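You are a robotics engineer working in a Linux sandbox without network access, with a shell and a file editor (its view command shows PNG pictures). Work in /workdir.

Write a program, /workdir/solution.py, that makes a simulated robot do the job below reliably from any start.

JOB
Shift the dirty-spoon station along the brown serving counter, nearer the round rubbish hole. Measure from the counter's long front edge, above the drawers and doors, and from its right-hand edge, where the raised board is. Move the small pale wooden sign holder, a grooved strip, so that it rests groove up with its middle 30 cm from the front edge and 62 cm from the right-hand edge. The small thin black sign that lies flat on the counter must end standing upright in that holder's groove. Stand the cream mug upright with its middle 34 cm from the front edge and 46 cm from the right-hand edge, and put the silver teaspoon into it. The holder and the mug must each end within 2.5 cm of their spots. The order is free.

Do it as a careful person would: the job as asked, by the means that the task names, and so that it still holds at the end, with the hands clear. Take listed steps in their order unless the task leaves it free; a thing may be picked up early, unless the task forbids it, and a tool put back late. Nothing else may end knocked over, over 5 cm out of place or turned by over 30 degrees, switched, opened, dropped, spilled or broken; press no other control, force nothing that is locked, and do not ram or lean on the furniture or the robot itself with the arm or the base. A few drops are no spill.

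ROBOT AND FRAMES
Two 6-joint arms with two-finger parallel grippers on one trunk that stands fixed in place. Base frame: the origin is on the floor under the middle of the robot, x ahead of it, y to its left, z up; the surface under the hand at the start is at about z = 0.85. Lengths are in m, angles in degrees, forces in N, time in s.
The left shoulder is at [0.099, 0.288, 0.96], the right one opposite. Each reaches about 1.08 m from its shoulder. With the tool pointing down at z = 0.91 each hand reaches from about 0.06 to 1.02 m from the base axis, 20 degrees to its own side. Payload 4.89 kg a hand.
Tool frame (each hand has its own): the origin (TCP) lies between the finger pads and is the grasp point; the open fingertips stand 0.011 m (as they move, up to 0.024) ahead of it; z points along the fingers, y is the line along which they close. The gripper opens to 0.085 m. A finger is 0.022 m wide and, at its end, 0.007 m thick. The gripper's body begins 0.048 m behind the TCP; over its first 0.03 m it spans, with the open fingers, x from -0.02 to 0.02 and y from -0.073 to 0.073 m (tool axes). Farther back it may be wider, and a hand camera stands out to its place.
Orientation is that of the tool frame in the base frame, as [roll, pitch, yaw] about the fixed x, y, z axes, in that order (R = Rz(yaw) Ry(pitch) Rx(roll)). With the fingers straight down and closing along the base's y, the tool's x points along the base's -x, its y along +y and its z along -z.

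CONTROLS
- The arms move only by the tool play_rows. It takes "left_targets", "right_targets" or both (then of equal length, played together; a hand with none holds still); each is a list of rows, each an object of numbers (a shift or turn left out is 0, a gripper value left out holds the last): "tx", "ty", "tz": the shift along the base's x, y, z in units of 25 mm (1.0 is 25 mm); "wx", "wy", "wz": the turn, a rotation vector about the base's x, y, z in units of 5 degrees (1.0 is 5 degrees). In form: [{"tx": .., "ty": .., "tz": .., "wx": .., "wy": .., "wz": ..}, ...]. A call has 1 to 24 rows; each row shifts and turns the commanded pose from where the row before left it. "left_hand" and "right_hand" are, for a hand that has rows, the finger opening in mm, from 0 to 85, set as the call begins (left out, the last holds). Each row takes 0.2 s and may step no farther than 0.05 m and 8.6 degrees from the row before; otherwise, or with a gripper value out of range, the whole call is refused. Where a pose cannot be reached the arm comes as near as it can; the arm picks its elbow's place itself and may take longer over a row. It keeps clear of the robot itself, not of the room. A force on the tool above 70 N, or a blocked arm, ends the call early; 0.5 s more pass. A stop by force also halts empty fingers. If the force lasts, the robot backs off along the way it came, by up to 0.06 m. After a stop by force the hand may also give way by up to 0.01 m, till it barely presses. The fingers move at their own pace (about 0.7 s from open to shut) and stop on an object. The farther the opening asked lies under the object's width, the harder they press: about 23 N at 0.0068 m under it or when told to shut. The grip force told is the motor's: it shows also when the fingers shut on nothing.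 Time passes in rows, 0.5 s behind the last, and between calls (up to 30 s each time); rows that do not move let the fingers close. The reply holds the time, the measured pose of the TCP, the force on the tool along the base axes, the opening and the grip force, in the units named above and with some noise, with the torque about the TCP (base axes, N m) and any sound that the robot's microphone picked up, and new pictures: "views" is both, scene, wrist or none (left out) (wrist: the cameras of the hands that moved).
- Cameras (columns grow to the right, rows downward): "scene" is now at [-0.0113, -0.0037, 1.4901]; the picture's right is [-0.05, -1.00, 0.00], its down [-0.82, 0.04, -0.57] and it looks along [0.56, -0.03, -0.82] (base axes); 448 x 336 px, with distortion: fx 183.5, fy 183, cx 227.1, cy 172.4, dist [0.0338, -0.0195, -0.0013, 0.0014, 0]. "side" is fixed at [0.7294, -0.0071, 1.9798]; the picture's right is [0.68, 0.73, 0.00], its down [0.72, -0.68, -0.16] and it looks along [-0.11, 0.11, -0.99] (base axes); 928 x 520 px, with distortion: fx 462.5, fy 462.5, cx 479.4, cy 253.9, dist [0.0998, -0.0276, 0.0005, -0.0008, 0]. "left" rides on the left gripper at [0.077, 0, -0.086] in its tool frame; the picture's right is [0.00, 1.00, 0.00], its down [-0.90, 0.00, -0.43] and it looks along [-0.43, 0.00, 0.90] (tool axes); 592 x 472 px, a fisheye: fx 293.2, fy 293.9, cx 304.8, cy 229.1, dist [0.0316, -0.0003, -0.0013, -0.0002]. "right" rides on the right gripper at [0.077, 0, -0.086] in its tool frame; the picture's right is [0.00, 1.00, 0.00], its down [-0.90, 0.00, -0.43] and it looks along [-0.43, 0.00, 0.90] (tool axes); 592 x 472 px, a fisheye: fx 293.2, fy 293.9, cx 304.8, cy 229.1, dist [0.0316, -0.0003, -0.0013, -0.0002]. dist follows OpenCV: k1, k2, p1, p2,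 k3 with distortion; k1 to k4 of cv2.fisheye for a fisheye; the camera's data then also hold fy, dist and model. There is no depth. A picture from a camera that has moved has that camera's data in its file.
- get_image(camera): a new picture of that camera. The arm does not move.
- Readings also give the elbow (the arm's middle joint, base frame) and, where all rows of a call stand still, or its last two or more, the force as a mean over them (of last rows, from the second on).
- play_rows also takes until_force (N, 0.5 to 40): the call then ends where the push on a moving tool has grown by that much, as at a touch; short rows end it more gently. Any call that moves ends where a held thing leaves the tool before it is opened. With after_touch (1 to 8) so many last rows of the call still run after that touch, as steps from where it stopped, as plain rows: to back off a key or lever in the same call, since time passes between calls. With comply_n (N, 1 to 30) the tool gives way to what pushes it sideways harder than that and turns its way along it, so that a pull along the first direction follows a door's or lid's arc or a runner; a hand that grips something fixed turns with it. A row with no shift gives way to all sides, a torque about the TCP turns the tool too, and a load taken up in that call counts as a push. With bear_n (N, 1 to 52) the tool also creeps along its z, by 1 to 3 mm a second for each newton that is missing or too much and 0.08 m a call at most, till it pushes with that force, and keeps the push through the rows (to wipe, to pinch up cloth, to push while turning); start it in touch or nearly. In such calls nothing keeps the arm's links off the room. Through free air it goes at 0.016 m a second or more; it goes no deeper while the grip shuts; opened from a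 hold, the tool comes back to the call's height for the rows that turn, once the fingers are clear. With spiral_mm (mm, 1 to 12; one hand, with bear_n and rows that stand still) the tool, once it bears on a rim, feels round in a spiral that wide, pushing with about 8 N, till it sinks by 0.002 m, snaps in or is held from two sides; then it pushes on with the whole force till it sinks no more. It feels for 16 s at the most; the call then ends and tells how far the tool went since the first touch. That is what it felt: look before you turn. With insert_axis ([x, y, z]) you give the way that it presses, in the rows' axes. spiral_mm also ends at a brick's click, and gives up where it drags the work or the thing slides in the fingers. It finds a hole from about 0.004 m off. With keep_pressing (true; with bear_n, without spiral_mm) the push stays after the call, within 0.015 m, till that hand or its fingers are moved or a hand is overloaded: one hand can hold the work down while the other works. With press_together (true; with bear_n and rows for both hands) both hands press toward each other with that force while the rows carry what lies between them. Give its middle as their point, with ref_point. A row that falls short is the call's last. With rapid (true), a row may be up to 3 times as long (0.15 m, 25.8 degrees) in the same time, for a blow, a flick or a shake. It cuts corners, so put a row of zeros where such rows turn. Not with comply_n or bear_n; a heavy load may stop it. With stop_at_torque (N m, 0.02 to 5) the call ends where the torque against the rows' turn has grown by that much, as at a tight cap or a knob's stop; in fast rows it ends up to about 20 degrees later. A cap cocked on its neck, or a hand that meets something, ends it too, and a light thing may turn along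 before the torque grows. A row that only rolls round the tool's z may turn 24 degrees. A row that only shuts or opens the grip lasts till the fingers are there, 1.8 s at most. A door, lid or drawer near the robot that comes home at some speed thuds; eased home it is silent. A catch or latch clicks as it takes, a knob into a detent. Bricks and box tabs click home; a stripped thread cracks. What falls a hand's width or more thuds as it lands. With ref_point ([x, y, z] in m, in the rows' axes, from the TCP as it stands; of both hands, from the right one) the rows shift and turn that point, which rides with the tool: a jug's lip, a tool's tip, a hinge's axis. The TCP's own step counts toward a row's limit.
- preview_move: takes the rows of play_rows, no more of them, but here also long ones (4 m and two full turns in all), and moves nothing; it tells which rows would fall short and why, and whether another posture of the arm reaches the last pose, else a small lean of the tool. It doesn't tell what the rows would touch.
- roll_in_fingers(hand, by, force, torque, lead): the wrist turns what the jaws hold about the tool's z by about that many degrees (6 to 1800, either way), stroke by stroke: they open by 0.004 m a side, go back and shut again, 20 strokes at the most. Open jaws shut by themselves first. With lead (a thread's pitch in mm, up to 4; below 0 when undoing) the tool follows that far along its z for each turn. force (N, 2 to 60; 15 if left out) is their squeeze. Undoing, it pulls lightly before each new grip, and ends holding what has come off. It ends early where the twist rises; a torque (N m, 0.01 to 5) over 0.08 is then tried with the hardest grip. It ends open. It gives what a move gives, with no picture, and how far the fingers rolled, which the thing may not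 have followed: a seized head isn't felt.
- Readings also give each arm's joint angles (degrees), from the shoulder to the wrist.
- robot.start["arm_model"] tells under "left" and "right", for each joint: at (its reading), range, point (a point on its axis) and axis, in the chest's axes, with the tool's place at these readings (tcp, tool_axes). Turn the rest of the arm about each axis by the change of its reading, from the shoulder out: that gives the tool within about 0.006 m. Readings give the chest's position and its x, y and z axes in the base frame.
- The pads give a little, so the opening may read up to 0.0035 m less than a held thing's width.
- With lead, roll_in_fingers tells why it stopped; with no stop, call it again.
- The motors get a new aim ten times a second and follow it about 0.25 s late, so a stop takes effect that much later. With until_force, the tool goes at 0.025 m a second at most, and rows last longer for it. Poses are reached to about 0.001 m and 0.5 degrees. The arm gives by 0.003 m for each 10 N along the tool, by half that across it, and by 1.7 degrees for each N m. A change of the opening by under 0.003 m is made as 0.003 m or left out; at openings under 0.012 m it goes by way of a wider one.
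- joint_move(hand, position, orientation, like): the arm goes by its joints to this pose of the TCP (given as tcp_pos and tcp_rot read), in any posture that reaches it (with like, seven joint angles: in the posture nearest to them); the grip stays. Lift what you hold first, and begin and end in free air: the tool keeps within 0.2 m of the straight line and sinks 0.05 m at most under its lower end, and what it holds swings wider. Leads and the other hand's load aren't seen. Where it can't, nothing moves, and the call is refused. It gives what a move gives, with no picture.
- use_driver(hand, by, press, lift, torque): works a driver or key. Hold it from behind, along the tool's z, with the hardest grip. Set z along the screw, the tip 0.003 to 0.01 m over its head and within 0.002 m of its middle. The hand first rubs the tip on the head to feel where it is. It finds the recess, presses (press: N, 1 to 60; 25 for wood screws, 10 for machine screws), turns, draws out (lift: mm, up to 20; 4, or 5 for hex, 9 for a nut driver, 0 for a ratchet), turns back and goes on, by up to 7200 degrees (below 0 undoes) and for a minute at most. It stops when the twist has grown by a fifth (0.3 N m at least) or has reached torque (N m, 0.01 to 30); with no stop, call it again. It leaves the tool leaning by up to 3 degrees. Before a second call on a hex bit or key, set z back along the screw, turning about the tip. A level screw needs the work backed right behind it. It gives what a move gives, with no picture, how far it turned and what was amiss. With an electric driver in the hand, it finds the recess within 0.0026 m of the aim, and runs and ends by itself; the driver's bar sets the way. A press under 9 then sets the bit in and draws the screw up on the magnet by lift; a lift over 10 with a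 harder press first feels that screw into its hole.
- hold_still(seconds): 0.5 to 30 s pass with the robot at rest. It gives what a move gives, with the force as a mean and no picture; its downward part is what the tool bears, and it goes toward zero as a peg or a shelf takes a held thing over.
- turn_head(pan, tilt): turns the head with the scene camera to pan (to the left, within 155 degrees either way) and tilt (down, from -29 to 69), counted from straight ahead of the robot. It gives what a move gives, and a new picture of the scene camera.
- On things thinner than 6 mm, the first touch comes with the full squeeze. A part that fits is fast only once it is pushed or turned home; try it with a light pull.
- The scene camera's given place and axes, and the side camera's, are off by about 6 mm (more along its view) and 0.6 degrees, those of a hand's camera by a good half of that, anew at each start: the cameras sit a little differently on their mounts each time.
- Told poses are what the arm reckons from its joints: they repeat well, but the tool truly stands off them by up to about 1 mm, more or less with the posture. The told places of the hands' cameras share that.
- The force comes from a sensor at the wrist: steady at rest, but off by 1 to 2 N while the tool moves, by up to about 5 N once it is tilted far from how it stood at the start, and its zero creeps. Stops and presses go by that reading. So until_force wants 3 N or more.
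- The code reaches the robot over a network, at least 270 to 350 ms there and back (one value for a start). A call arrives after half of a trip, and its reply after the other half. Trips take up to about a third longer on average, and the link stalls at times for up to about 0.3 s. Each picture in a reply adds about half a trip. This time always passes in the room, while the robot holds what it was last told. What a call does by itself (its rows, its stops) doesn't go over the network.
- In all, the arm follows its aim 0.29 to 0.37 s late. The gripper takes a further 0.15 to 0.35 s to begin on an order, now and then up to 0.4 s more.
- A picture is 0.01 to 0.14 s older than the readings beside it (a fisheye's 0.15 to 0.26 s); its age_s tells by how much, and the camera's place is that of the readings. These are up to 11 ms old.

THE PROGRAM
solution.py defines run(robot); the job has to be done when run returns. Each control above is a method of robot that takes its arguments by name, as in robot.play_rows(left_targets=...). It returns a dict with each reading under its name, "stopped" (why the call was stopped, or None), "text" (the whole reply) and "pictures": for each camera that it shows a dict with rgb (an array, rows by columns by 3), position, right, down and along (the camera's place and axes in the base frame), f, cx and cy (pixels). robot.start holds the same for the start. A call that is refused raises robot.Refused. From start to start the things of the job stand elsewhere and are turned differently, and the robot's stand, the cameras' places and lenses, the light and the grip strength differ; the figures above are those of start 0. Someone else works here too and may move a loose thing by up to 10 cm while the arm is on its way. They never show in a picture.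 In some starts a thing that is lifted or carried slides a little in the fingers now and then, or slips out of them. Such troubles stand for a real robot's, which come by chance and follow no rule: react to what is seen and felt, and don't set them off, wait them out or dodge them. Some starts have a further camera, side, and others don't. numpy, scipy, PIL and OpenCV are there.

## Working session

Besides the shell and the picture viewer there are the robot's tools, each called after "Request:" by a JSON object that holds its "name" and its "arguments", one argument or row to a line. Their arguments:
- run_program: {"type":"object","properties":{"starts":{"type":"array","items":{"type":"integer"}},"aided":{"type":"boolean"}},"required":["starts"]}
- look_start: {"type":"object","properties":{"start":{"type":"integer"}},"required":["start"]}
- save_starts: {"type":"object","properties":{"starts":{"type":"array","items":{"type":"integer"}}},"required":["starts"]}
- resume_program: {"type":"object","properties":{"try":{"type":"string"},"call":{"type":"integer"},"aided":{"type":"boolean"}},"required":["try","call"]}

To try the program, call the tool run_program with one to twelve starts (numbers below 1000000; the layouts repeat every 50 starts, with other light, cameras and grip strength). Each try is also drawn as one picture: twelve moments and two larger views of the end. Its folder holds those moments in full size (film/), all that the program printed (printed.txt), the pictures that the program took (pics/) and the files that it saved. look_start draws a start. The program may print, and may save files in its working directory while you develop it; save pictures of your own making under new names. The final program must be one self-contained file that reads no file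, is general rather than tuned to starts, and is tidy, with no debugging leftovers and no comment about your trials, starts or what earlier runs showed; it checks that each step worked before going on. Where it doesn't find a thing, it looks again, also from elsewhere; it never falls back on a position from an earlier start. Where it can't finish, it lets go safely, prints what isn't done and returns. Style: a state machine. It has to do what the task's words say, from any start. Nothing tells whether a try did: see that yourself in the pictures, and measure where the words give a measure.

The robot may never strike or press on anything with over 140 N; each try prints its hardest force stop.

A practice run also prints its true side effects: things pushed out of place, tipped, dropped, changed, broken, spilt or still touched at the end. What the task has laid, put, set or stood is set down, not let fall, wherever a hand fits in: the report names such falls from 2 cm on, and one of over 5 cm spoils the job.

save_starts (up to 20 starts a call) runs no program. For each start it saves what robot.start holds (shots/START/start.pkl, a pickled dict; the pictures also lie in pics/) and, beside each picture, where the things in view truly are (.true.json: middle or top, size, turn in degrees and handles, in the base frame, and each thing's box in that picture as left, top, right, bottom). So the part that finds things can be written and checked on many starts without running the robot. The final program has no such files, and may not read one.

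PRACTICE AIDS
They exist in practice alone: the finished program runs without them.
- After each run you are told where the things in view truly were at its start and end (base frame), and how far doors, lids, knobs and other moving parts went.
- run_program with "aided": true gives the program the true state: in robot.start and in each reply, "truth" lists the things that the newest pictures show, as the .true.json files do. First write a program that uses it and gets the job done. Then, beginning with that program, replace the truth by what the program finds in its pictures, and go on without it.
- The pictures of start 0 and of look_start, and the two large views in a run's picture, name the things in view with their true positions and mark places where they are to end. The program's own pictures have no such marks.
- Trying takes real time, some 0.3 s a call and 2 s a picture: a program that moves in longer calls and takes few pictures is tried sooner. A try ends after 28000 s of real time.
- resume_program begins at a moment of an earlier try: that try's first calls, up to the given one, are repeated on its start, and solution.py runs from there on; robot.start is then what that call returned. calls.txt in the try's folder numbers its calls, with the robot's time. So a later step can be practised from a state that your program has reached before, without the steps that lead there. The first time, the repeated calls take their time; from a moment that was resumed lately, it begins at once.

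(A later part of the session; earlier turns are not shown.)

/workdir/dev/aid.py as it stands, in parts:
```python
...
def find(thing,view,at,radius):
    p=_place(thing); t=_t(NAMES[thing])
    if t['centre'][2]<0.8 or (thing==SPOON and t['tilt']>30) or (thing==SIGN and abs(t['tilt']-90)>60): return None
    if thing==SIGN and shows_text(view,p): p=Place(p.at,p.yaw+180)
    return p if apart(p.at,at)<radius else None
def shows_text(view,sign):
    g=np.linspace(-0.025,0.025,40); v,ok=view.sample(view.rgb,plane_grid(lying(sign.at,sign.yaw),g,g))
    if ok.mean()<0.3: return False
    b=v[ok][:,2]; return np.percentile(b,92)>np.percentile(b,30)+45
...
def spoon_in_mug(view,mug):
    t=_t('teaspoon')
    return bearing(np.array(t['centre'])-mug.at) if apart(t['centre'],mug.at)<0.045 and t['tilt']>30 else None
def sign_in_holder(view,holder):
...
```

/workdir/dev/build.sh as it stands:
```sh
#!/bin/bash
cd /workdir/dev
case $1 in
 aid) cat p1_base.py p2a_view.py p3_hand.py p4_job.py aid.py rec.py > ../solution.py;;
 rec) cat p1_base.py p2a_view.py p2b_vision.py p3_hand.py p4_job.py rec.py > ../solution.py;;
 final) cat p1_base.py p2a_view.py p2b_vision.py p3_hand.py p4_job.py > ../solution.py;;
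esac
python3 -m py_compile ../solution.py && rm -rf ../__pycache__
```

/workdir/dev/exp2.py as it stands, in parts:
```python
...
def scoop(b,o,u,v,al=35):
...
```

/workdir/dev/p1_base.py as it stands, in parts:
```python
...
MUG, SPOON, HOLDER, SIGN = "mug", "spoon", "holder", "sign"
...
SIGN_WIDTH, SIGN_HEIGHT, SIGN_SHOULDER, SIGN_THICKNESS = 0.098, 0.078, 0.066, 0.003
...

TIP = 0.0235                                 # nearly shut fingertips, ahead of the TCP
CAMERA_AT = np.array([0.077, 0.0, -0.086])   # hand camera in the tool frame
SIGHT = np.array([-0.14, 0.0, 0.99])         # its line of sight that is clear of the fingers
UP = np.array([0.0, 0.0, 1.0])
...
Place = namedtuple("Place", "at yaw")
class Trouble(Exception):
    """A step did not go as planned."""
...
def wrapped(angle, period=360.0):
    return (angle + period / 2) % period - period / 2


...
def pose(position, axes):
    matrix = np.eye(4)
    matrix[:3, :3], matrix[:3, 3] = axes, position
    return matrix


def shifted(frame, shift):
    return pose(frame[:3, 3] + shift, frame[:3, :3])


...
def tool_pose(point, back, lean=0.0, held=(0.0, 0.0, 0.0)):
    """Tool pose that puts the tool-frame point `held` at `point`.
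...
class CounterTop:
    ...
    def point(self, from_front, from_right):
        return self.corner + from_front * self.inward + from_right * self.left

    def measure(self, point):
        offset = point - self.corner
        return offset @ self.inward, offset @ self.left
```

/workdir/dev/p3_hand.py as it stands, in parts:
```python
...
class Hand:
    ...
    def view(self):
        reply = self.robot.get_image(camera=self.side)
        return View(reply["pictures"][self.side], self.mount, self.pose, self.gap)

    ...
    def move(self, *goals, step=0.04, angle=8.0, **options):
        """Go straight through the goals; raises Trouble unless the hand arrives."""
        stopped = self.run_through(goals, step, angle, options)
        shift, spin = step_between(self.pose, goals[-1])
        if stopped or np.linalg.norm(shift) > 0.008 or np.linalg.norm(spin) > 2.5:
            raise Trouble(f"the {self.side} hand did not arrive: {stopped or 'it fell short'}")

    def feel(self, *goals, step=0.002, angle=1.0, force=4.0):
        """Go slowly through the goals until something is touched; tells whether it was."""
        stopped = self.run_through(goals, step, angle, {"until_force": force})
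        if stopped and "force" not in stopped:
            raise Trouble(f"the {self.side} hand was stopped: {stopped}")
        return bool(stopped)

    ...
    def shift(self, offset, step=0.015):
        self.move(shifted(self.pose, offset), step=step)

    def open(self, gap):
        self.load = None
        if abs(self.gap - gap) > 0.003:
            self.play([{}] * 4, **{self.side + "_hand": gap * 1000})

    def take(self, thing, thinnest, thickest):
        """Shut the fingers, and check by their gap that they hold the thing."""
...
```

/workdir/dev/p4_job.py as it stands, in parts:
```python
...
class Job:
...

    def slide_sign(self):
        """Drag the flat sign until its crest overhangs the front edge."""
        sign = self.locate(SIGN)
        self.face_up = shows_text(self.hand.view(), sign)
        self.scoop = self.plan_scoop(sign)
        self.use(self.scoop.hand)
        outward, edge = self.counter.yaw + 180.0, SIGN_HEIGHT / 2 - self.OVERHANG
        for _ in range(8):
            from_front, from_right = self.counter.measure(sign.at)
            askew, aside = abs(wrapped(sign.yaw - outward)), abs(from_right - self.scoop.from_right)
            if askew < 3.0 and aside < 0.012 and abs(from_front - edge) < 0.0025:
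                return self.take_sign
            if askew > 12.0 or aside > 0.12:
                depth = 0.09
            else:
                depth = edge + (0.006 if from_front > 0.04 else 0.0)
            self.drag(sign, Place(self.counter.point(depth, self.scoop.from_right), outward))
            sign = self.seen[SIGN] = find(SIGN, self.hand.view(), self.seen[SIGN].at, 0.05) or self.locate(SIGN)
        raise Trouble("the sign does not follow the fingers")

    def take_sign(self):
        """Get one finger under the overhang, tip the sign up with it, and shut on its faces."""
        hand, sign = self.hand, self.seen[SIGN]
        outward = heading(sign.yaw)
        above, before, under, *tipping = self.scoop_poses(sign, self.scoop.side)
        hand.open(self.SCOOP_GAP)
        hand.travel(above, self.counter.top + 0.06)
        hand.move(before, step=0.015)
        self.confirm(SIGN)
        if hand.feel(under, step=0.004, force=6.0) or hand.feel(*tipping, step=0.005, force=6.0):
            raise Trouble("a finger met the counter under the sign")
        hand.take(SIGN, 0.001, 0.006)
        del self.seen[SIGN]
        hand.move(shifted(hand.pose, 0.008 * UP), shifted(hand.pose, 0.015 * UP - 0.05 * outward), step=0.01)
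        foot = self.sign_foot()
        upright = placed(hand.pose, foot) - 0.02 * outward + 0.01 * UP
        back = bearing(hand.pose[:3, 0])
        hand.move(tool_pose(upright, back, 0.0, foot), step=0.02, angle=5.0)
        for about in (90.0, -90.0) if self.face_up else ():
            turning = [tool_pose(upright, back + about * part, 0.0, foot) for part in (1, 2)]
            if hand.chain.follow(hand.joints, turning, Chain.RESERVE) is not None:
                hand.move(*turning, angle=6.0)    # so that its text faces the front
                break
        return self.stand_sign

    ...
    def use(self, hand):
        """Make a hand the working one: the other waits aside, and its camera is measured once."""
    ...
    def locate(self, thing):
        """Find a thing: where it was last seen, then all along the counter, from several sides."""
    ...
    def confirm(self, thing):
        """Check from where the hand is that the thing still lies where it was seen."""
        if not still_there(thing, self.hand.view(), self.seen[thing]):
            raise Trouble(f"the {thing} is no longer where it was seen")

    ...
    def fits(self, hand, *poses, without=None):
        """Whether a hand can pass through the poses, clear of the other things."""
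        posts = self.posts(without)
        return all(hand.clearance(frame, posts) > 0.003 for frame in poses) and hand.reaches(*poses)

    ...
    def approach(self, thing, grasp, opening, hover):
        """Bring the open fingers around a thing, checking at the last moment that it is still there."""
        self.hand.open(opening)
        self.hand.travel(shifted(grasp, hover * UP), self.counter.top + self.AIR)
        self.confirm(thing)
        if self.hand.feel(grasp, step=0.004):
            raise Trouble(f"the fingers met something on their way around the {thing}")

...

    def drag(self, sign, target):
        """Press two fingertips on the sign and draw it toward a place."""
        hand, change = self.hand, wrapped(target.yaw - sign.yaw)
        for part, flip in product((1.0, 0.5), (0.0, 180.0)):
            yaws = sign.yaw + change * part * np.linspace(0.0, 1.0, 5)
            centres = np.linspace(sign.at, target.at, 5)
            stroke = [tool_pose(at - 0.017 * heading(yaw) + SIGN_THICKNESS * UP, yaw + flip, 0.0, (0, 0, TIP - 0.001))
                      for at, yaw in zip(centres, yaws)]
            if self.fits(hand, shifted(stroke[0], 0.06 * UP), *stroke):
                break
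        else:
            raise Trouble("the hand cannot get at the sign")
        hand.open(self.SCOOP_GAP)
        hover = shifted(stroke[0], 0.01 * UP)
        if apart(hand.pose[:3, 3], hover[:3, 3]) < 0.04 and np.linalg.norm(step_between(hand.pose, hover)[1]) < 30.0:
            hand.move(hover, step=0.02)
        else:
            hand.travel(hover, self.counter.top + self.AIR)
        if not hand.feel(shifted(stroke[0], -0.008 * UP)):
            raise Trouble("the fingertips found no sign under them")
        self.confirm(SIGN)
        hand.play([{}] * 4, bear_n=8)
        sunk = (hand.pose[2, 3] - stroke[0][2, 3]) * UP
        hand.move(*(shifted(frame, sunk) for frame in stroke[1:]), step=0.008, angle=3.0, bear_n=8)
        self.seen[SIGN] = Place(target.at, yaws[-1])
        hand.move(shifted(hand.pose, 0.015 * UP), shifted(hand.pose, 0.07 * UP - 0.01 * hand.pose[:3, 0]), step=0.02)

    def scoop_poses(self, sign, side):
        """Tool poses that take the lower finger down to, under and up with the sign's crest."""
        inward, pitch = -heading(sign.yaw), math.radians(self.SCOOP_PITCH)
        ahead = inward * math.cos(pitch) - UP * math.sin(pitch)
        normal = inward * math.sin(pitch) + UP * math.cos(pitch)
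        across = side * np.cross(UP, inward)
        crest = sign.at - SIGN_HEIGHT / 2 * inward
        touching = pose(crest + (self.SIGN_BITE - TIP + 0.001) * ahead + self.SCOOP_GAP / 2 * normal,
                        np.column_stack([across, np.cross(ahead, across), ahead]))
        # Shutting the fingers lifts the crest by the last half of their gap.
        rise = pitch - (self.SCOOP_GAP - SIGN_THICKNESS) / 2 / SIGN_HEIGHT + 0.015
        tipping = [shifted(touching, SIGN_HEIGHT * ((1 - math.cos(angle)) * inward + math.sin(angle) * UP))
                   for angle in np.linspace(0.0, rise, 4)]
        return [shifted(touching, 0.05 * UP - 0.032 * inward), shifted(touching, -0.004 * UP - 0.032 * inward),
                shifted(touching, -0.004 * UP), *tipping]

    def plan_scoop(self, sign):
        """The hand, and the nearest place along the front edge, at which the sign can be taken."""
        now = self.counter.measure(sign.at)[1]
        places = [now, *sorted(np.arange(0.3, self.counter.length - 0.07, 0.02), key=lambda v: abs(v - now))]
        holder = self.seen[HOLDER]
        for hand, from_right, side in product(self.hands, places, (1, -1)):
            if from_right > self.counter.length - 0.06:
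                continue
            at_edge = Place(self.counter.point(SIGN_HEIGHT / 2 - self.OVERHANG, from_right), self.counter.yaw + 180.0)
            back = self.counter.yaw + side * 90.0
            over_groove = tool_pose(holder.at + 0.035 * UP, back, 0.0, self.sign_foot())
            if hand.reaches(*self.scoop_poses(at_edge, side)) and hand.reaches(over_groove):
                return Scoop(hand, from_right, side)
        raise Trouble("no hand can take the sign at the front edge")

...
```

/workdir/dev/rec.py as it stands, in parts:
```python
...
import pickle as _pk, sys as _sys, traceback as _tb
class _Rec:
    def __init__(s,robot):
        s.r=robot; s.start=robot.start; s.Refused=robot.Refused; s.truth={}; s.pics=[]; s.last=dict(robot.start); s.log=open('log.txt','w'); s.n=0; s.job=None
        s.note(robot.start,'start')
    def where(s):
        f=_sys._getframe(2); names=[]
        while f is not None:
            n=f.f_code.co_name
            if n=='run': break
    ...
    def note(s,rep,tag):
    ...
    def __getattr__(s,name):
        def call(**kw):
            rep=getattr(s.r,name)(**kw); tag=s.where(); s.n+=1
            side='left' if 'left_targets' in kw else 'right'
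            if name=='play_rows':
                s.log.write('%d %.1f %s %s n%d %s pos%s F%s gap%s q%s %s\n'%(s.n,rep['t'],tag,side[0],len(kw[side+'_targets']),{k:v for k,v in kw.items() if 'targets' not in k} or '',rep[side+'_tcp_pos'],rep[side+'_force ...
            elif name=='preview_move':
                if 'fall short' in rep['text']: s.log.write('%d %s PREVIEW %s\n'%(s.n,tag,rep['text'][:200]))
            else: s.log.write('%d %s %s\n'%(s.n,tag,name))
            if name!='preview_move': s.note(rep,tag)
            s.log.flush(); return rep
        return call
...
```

```bash
cd /workdir; cut -c1-200 runs/010_start61/log.txt | sed -n '/^113 /,/^171 /p' | sed 's/holder\[[^]]*\] y[^ ]* t[0-9]* //; s/ mug\[.*//; s/slide_sign\.//; s/ q\[.*//' ; sed -n '/^58 /,/^68 /p' runs/010_start55/log.txt | cut -c1-220 | sed 's/holder\[.*teaspoon/teaspoon/'
```

```text
113 slide_sign get_image
      pic 33 right sign[0.418, 0.022, 0.851] y-45.0 t90
114 188.3 drag.open r n4 {'right_hand': 40.0} pos[0.4491, 0.0464, 1.0317] F[0.5, -0.2, -0.2] gap0.04
115 190.9 drag.move r n8  pos[0.4296, 0.0342, 0.8853] F[-0.2, -0.5, 0.5] gap0.04
116 193.3 drag.feel r n9 {'until_force': 4.0} pos[0.4295, 0.0341, 0.8753] F[-0.3, 0.1, 1.1] gap0.0404
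117 drag.confirm get_image
      pic 34 right sign[0.418, 0.022, 0.851] y-45.0 t90
118 195.7 drag r n4 {'bear_n': 8} pos[0.4295, 0.0341, 0.8751] F[-1.2, -1.3, 7.7] gap0.0404
119 201.7 drag.move r n24 {'bear_n': 8} pos[0.5476, -0.0921, 0.8743] F[-1.0, 2.5, 5.8] gap0.0408
120 205.1 drag.move r n12 {'bear_n': 8} pos[0.6059, -0.1553, 0.8738] F[-2.5, 2.2, 8.0] gap0.0412
121 207.0 drag.move r n4  pos[0.6134, -0.1495, 0.9411] F[-0.1, -0.3, -0.6] gap0.04
122 slide_sign get_image
      pic 35 right sign[0.544, -0.113, 0.851] y-46.0 t90
124 210.6 locate.look_at.travel.move r n8  pos[0.6317, -0.1613, 1.0309] F[-0.6, 0.3, 0.0] gap0.04
125 locate.look_at get_image
      pic 36 right sign[0.544, -0.113, 0.851] y-46.0 t90
127 213.4 locate.look_at.travel.move r n4  pos[0.5813, -0.0993, 1.0314] F[0.3, -0.5, 0.5] gap0.04
128 locate.look_at get_image
      pic 37 right sign[0.544, -0.113, 0.851] y-46.0 t90
129 216.7 drag.move r n8  pos[0.5565, -0.101, 0.8859] F[-0.1, -0.4, 0.5] gap0.04
130 219.4 drag.feel r n10 {'until_force': 4.0} pos[0.557, -0.1011, 0.8753] F[-0.2, 0.3, 0.9] gap0.04
131 drag.confirm get_image
      pic 38 right sign[0.544, -0.113, 0.851] y-46.0 t90
132 222.0 drag r n4 {'bear_n': 8} pos[0.557, -0.1012, 0.875] F[-1.9, -0.9, 8.8] gap0.0404
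133 226.3 drag.move r n16 {'bear_n': 8} pos[0.5547, -0.2069, 0.8751] F[-0.3, 2.5, 7.4] gap0.0404
134 228.2 drag.move r n4  pos[0.5611, -0.2013, 0.9419] F[0.1, 0.2, -0.6] gap0.04
135 slide_sign get_image
      pic 39 right sign[0.54, -0.188, 0.851] y-51.0 t90
136 230.7 drag.move r n4  pos[0.5533, -0.1777, 0.8863] F[-0.5, -0.2, 0.5] gap0.04
137 233.2 drag.feel r n10 {'until_force': 4.0} pos[0.5536, -0.1774, 0.8751] F[0.1, -0.3, 1.1] gap0.04
138 drag.confirm get_image
      pic 40 right sign[0.54, -0.188, 0.851] y-51.0 t90
139 235.7 drag r n4 {'bear_n': 8} pos[0.5536, -0.1775, 0.8749] F[-1.6, -0.7, 7.7] gap0.0404
140 238.4 drag.move r n8 {'bear_n': 8} pos[0.5507, -0.2116, 0.8751] F[0.7, 2.7, 6.6] gap0.0404
141 240.2 drag.move r n4  pos[0.5575, -0.2058, 0.942] F[-1.2, -0.1, -0.3] gap0.04
142 slide_sign get_image
      pic 41 right sign[0.539, -0.208, 0.851] y-52.0 t90
143 242.6 drag.move r n3  pos[0.553, -0.1971, 0.8858] F[0.1, 0.3, 0.3] gap0.04
144 245.3 drag.feel r n10 {'until_force': 4.0} pos[0.5522, -0.1971, 0.8751] F[0.2, -0.2, 0.8] gap0.04
145 drag.confirm get_image
      pic 42 right sign[0.539, -0.208, 0.851] y-52.0 t90
146 247.8 drag r n4 {'bear_n': 8} pos[0.5524, -0.1971, 0.8749] F[-1.4, -0.8, 7.7] gap0.0404
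147 249.6 drag.move r n4 {'bear_n': 8} pos[0.551, -0.2104, 0.8752] F[0.0, 3.0, 7.5] gap0.0408
148 251.4 drag.move r n4  pos[0.5573, -0.2054, 0.9423] F[-0.4, 0.2, -0.1] gap0.04
149 slide_sign get_image
      pic 43 right sign[0.538, -0.215, 0.851] y-51.0 t90
150 253.7 drag.move r n3  pos[0.5516, -0.2038, 0.885] F[0.3, -0.1, 0.6] gap0.04
151 256.3 drag.feel r n9 {'until_force': 4.0} pos[0.5515, -0.2048, 0.8753] F[0.1, -0.2, 1.0] gap0.04
152 drag.confirm get_image
      pic 44 right sign[0.538, -0.215, 0.851] y-51.0 t90
153 258.7 drag r n4 {'bear_n': 8} pos[0.5515, -0.2049, 0.8751] F[-1.6, -0.8, 7.8] gap0.0404
154 260.6 drag.move r n4 {'bear_n': 8} pos[0.5513, -0.2111, 0.8751] F[-1.0, 2.1, 7.3] gap0.0408
155 262.4 drag.move r n4  pos[0.5576, -0.2046, 0.942] F[0.1, 0.1, 0.2] gap0.04
156 slide_sign get_image
      pic 45 right sign[0.538, -0.216, 0.851] y-51.0 t90
157 264.9 drag.move r n3  pos[0.5515, -0.2058, 0.8855] F[0.5, 0.3, 0.2] gap0.04
158 267.4 drag.feel r n10 {'until_force': 4.0} pos[0.5517, -0.2056, 0.8754] F[-0.1, -0.5, 1.4] gap0.04
159 drag.confirm get_image
      pic 46 right sign[0.538, -0.216, 0.851] y-51.0 t90
160 269.8 drag r n4 {'bear_n': 8} pos[0.5518, -0.2057, 0.8752] F[-1.6, -1.4, 7.9] gap0.0404
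161 271.8 drag.move r n4 {'bear_n': 8} pos[0.5513, -0.2117, 0.8749] F[-0.4, 2.8, 6.6] gap0.0404
162 273.7 drag.move r n4  pos[0.558, -0.2054, 0.9425] F[0.4, 0.5, 0.0] gap0.04
163 slide_sign get_image
      pic 47 right sign[0.538, -0.217, 0.851] y-51.0 t90
164 276.0 drag.move r n3  pos[0.5508, -0.2059, 0.8848] F[0.0, 0.1, 0.1] gap0.04
165 278.4 drag.feel r n9 {'until_force': 4.0} pos[0.5512, -0.2059, 0.8751] F[1.2, 0.2, 1.2] gap0.04
166 drag.confirm get_image
      pic 48 right sign[0.538, -0.217, 0.851] y-51.0 t90
167 280.9 drag r n4 {'bear_n': 8} pos[0.5512, -0.2059, 0.8749] F[-0.5, -0.6, 7.8] gap0.0404
168 282.7 drag.move r n4 {'bear_n': 8} pos[0.5515, -0.2117, 0.875] F[0.9, 3.0, 6.3] gap0.0404
169 284.5 drag.move r n4  pos[0.5577, -0.2059, 0.9419] F[0.4, -0.3, -0.3] gap0.04
170 slide_sign get_image
      pic 49 right sign[0.538, -0.218, 0.851] y-50.0 t90
171 286.7 drag.move r n3  pos[0.5515, -0.2069, 0.8857] F[-0.4, -0.1, 0.4] gap0.04
58 88.3 take_spoon.feel r n6 {'until_force': 4.0} pos[0.7121, -0.2327, 0.8732] F[0.2, -0.4, 0.4] gap0.0304 q[5, 33, 0, 88, 121, 90, 66] stopped in row 6 (right hand): the force on the tool changed by as much as was asked
59 89.5 take_spoon.shift.move r n1  pos[0.712, -0.2327, 0.8733] F[0.3, -0.4, 0.1] gap0.0304 q[5, 33, 0, 88, 121, 90, 66] 
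60 take_spoon.confirm get_image
      pic 19 right teaspoon[0.694, -0.199, 0.855] y119.0 t0
61 92.7 take_spoon.take r n6 {'right_hand': 0} pos[0.7118, -0.2326, 0.8738] F[0.1, -0.8, 1.8] gap0.0092 q[5, 33, 0, 88, 121, 90, 66] 
62 94.3 take_spoon.shift.move r n3  pos[0.7116, -0.2326, 0.9019] F[0.0, 0.2, -0.3] gap0.0 q[5, 31, 0, 87, 118, 90, 66] stopped in row 3 (right hand): the held thing left the tool; the commanded pose is now the measured o
>>> take_spoon: the spoon has left the fingers
63 96.7 recover.open r n4 {'right_hand': 24.0} pos[0.7116, -0.2326, 0.9017] F[-0.6, 0.1, -0.2] gap0.0241 q[5, 31, 0, 87, 118, 90, 66] 
64 98.2 recover.shift.move r n3  pos[0.7113, -0.2328, 0.937] F[0.3, -0.6, -0.1] gap0.0241 q[5, 29, 0, 84, 113, 90, 66] 
65 99.9 recover.move r n4  pos[0.7114, -0.2326, 1.0091] F[0.5, -0.3, 0.1] gap0.0241 q[5, 26, 0, 78, 104, 90, 66] 
67 103.4 check_spoon.look_at.travel.move r n11  pos[0.9118, -0.1831, 1.0384] F[0.6, -0.5, 0.7] gap0.0241 q[7, 52, 0, 33, 97, 90, -1] 
68 check_spoon.look_at get_image
```

```bash
cd /workdir/dev; python3 - <<'E'
s=open('p4_job.py').read()
a=s.index('    def slide_sign(self):'); b=s.index('    def take_sign(self):')
s=s[:a]+'''    def slide_sign(self):
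        """Slide the flat sign, held by its crest and foot, until the crest overhangs the front edge."""
        sign = self.locate(SIGN)
        self.face_up = shows_text(self.hand.view(), sign)
        self.scoop = self.plan_scoop(sign)
        self.use(self.scoop.hand)
        target = self.sign_at_edge(self.scoop.from_right)
        for _ in range(5):
            off_edge, aside = np.abs(np.subtract(self.counter.measure(sign.at), self.counter.measure(target.at)))
            if off_edge < 0.004 and aside < 0.012 and abs(wrapped(sign.yaw - target.yaw)) < 5.0:
                return self.take_sign
            self.slide(sign, target)
            sign = self.seen[SIGN] = find(SIGN, self.hand.view(), self.seen[SIGN].at, 0.05) or self.locate(SIGN)
        raise Trouble("the sign does not follow the fingers")

'''+s[b:]
a=s.index('    def drag(self, sign, target):'); b=s.index('    def scoop_poses(')
s=s[:a]+'''    def sign_at_edge(self, from_right):
        return Place(self.counter.point(SIGN_HEIGHT / 2 - self.OVERHANG, from_right), self.counter.yaw + 180.0)

    def slide(self, sign, target):
        """Slide the sign to a place at the front edge, turning it well inside the counter."""
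        hand, change = self.hand, wrapped(target.yaw - sign.yaw)
        from_front, from_right = self.counter.measure(sign.at)
        lane = self.counter.point(np.clip(from_front, 0.075, 0.15), from_right)
        for part, flip in product((1.0, 0.5), (90.0, -90.0)):
            yaw = sign.yaw + part * change
            stops = [sign, Place(lane, sign.yaw), Place(lane, (sign.yaw + yaw) / 2), Place(lane, yaw)]
            if part == 1.0:
                stops += [Place(target.at + 0.06 * self.counter.inward, yaw), target]
            stroke = [tool_pose(at, turned + flip, 0.0, (0, 0, OPEN_TIP)) for at, turned in stops]
            if self.fits(hand, shifted(stroke[0], 0.06 * UP), *stroke):
                break
        else:
            raise Trouble("the hand cannot get at the sign")
        self.approach(SIGN, shifted(stroke[0], 0.006 * UP), opening=0.085, hover=0.012)
        if not hand.feel(shifted(stroke[0], -0.006 * UP)):
            raise Trouble("the fingertips found no counter beside the sign")
        self.confirm(SIGN)
        hand.shift(0.001 * UP)
        hand.take(SIGN, SIGN_HEIGHT - 0.006, SIGN_HEIGHT + 0.003)
        height = (hand.pose[2, 3] + 0.0015 - stroke[0][2, 3]) * UP
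        self.seen[SIGN] = stops[-1]
        hand.move(*(shifted(frame, height) for frame in stroke), step=0.012, angle=5.0)
        hand.open(0.085)
        hand.move(shifted(hand.pose, 0.02 * UP), shifted(hand.pose, 0.11 * UP), step=0.025)

'''+s[b:]
s=s.replace('''            at_edge = Place(self.counter.point(SIGN_HEIGHT / 2 - self.OVERHANG, from_right), self.counter.yaw + 180.0)
''','').replace("self.scoop_poses(at_edge, side)","self.scoop_poses(self.sign_at_edge(from_right), side)")
open('p4_job.py','w').write(s)
s=open('p1_base.py').read()
s=s.replace("TIP = 0.0235                                 # nearly shut fingertips, ahead of the TCP\n","TIP, OPEN_TIP = 0.0235, 0.0115               # shut and open fingertips, ahead of the TCP\n")
open('p1_base.py','w').write(s)
s=open('aid.py').read()
s=s.replace("(thing==SPOON and t['tilt']>30)","(thing==SPOON and 30<t['tilt']<150)").replace("and t['tilt']>30 else None","and 30<t['tilt']<150 else None")
open('aid.py','w').write(s)
s=open('rec.py').read()
s=s.replace("            s.log.flush(); return rep","""            if PEEK and name=='play_rows' and s.job.hand and s.job.hand.load==PEEK: s.note(s.r.get_image(camera=side),tag+'.peek')
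            s.log.flush(); return rep""").replace("class _Rec:","PEEK=MUG\nclass _Rec:")
open('rec.py','w').write(s)
E
./build.sh aid
```

```text
(no output)
```

Request:
{"name": "run_program", "arguments": {
  "starts": [61,55],
  "aided": true
}}

```text
start 61: the program ran to its end; ended at 295 s after 170 calls; force stops 0; side effects: none; picture: runs/011_start61/film.png
truly, at the start (base frame, m): sign holder middle [0.512, 0.221, 0.859], turned -82.0 degrees; middle counter top top [0.813, -0.035, 0.85], turned -45.0 degrees; dirty spoons sign middle [0.418, 0.022, 0.851], turned -45.0 degrees; dirty spoons holder groove top [0.512, 0.221, 0.857], turned -82.0 degrees; dirty spoon mug middle [0.592, 0.211, 0.894], turned -3.0 degrees; teaspoon middle [0.683, -0.129, 0.855], turned -135.0 degrees; sugar sachet middle [0.458, 0.447, 0.895], turned -28.0 degrees; sweetener sachet middle [0.441, 0.458, 0.899], turned -103.0 degrees; sugar sachet middle [0.449, 0.437, 0.884], turned -17.0 degrees; cinnamon sachet middle [0.472, 0.451, 0.889], turned -59.0 degrees; sweetener sachet middle [0.439, 0.457, 0.894], turned -88.0 degrees; demerara sachet middle [0.461, 0.458, 0.89], turned 42.0 degrees; iced doughnut middle [0.704, 0.303, 0.906], turned 165.0 degrees; cinnamon sachet middle [0.47, 0.46, 0.89], turned -23.0 degrees; sachet jar clip middle [0.411, 0.437, 0.882], turned to 150.0 degrees (shut 0.0, open 150.0); sugar sachet middle [0.436, 0.449, 0.88], turned -71.0 degrees
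truly, at the end (base frame, m): sign holder middle [0.799, -0.077, 0.859], turned -45.0 degrees; middle counter top top [0.813, -0.035, 0.85], turned -45.0 degrees; dirty spoons sign middle [0.799, -0.077, 0.896], turned -45.0 degrees; dirty spoons holder groove top [0.799, -0.077, 0.857], turned -45.0 degrees; dirty spoon mug middle [0.946, -0.17, 0.894], turned 14.0 degrees; teaspoon middle [0.967, -0.161, 0.913], turned -161.0 degrees; mini doughnut middle [0.984, -0.034, 0.876], turned 137.0 degrees; mini doughnut middle [1.027, -0.047, 0.876], turned -107.0 degrees; gingerbread biscuit middle [0.954, 0.081, 0.868], turned -67.0 degrees; gingerbread biscuit middle [0.883, 0.134, 0.872], turned -44.0 degrees; mini doughnut middle [1.015, -0.004, 0.868], turned -72.0 degrees; mini doughnut middle [1.01, 0.033, 0.886], turned 170.0 degrees; gingerbread biscuit middle [0.849, 0.16, 0.874], turned -42.0 degrees; mini doughnut middle [1.049, -0.076, 0.88], turned 14.0 degrees; stale mini doughnut middle [1.042, -0.005, 0.884]; gingerbread biscuit middle [0.938, 0.123, 0.87], turned -53.0 degrees
truly, parts that move: sachet jar clip turns from 0 (shut) to 150 (open) degrees: 150 at the start, 150 to 150 on the way, 150 at the end; top counter drawer slides from 0 (shut) to 380 (open) mm: 0 at the start, 0 to 0 on the way, 0 at the end; dispenser tap turns from 0 (shut) to 90 (open) degrees: 0 at the start, 0 to 0 on the way, 0 at the end
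Done: the mug and the holder are on their spots, with the spoon and the sign in them.
counter [ 1.0251 -0.728   0.85  ] 45.0 1.12

start 55: the program ran to its end; ended at 329 s after 211 calls; force stops 0; side effects: none; picture: runs/011_start55/film.png
truly, at the start (base frame, m): sign holder middle [0.512, 0.221, 0.859], turned -82.0 degrees; middle counter top top [0.813, -0.035, 0.85], turned -45.0 degrees; dirty spoons sign middle [0.418, 0.022, 0.851], turned -45.0 degrees; dirty spoons holder groove top [0.512, 0.221, 0.857], turned -82.0 degrees; dirty spoon mug middle [0.592, 0.211, 0.894], turned -3.0 degrees; teaspoon middle [0.694, -0.199, 0.855], turned 119.0 degrees; iced doughnut middle [0.704, 0.303, 0.906], turned 165.0 degrees; iced doughnut middle [0.755, 0.303, 0.931]; iced doughnut middle [0.699, 0.305, 0.875], turned -45.0 degrees; iced doughnut middle [0.76, 0.363, 0.904], turned -55.0 degrees; sugar sachet middle [0.458, 0.447, 0.895], turned -28.0 degrees; iced doughnut middle [0.769, 0.243, 0.906], turned -125.0 degrees; cinnamon sachet middle [0.472, 0.451, 0.889], turned -59.0 degrees; cinnamon sachet middle [0.47, 0.46, 0.89], turned -23.0 degrees; demerara sachet middle [0.461, 0.458, 0.89], turned 42.0 degrees; sweetener sachet middle [0.441, 0.458, 0.899], turned -103.0 degrees
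truly, at the end (base frame, m): sign holder middle [0.798, -0.079, 0.859], turned -45.0 degrees; middle counter top top [0.813, -0.035, 0.85], turned -45.0 degrees; dirty spoons sign middle [0.798, -0.077, 0.896], turned -45.0 degrees; dirty spoons holder groove top [0.798, -0.079, 0.857], turned -45.0 degrees; dirty spoon mug middle [0.948, -0.169, 0.894], turned 20.0 degrees; teaspoon middle [0.967, -0.157, 0.912], turned -153.0 degrees; mini doughnut middle [0.984, -0.034, 0.876], turned 137.0 degrees; mini doughnut middle [1.027, -0.047, 0.876], turned -107.0 degrees; gingerbread biscuit middle [0.954, 0.081, 0.868], turned -67.0 degrees; gingerbread biscuit middle [0.883, 0.134, 0.872], turned -44.0 degrees; mini doughnut middle [1.015, -0.004, 0.868], turned -72.0 degrees; mini doughnut middle [1.01, 0.033, 0.886], turned 170.0 degrees; gingerbread biscuit middle [0.849, 0.16, 0.874], turned -42.0 degrees; mini doughnut middle [1.049, -0.076, 0.88], turned 14.0 degrees; stale mini doughnut middle [1.042, -0.005, 0.884]; gingerbread biscuit middle [0.938, 0.123, 0.87], turned -53.0 degrees
truly, parts that move: sachet jar clip turns from 0 (shut) to 150 (open) degrees: 150 at the start, 150 to 150 on the way, 150 at the end; top counter drawer slides from 0 (shut) to 380 (open) mm: 0 at the start, 0 to 0 on the way, 0 at the end; dispenser tap turns from 0 (shut) to 90 (open) degrees: 0 at the start, 0 to 0 on the way, 0 at the end
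move_mug: the mug is no longer where it was seen
put_spoon: the spoon has left the fingers
Done: the mug and the holder are on their spots, with the spoon and the sign in them.
counter [ 1.0251 -0.728   0.85  ] 45.0 1.12
```

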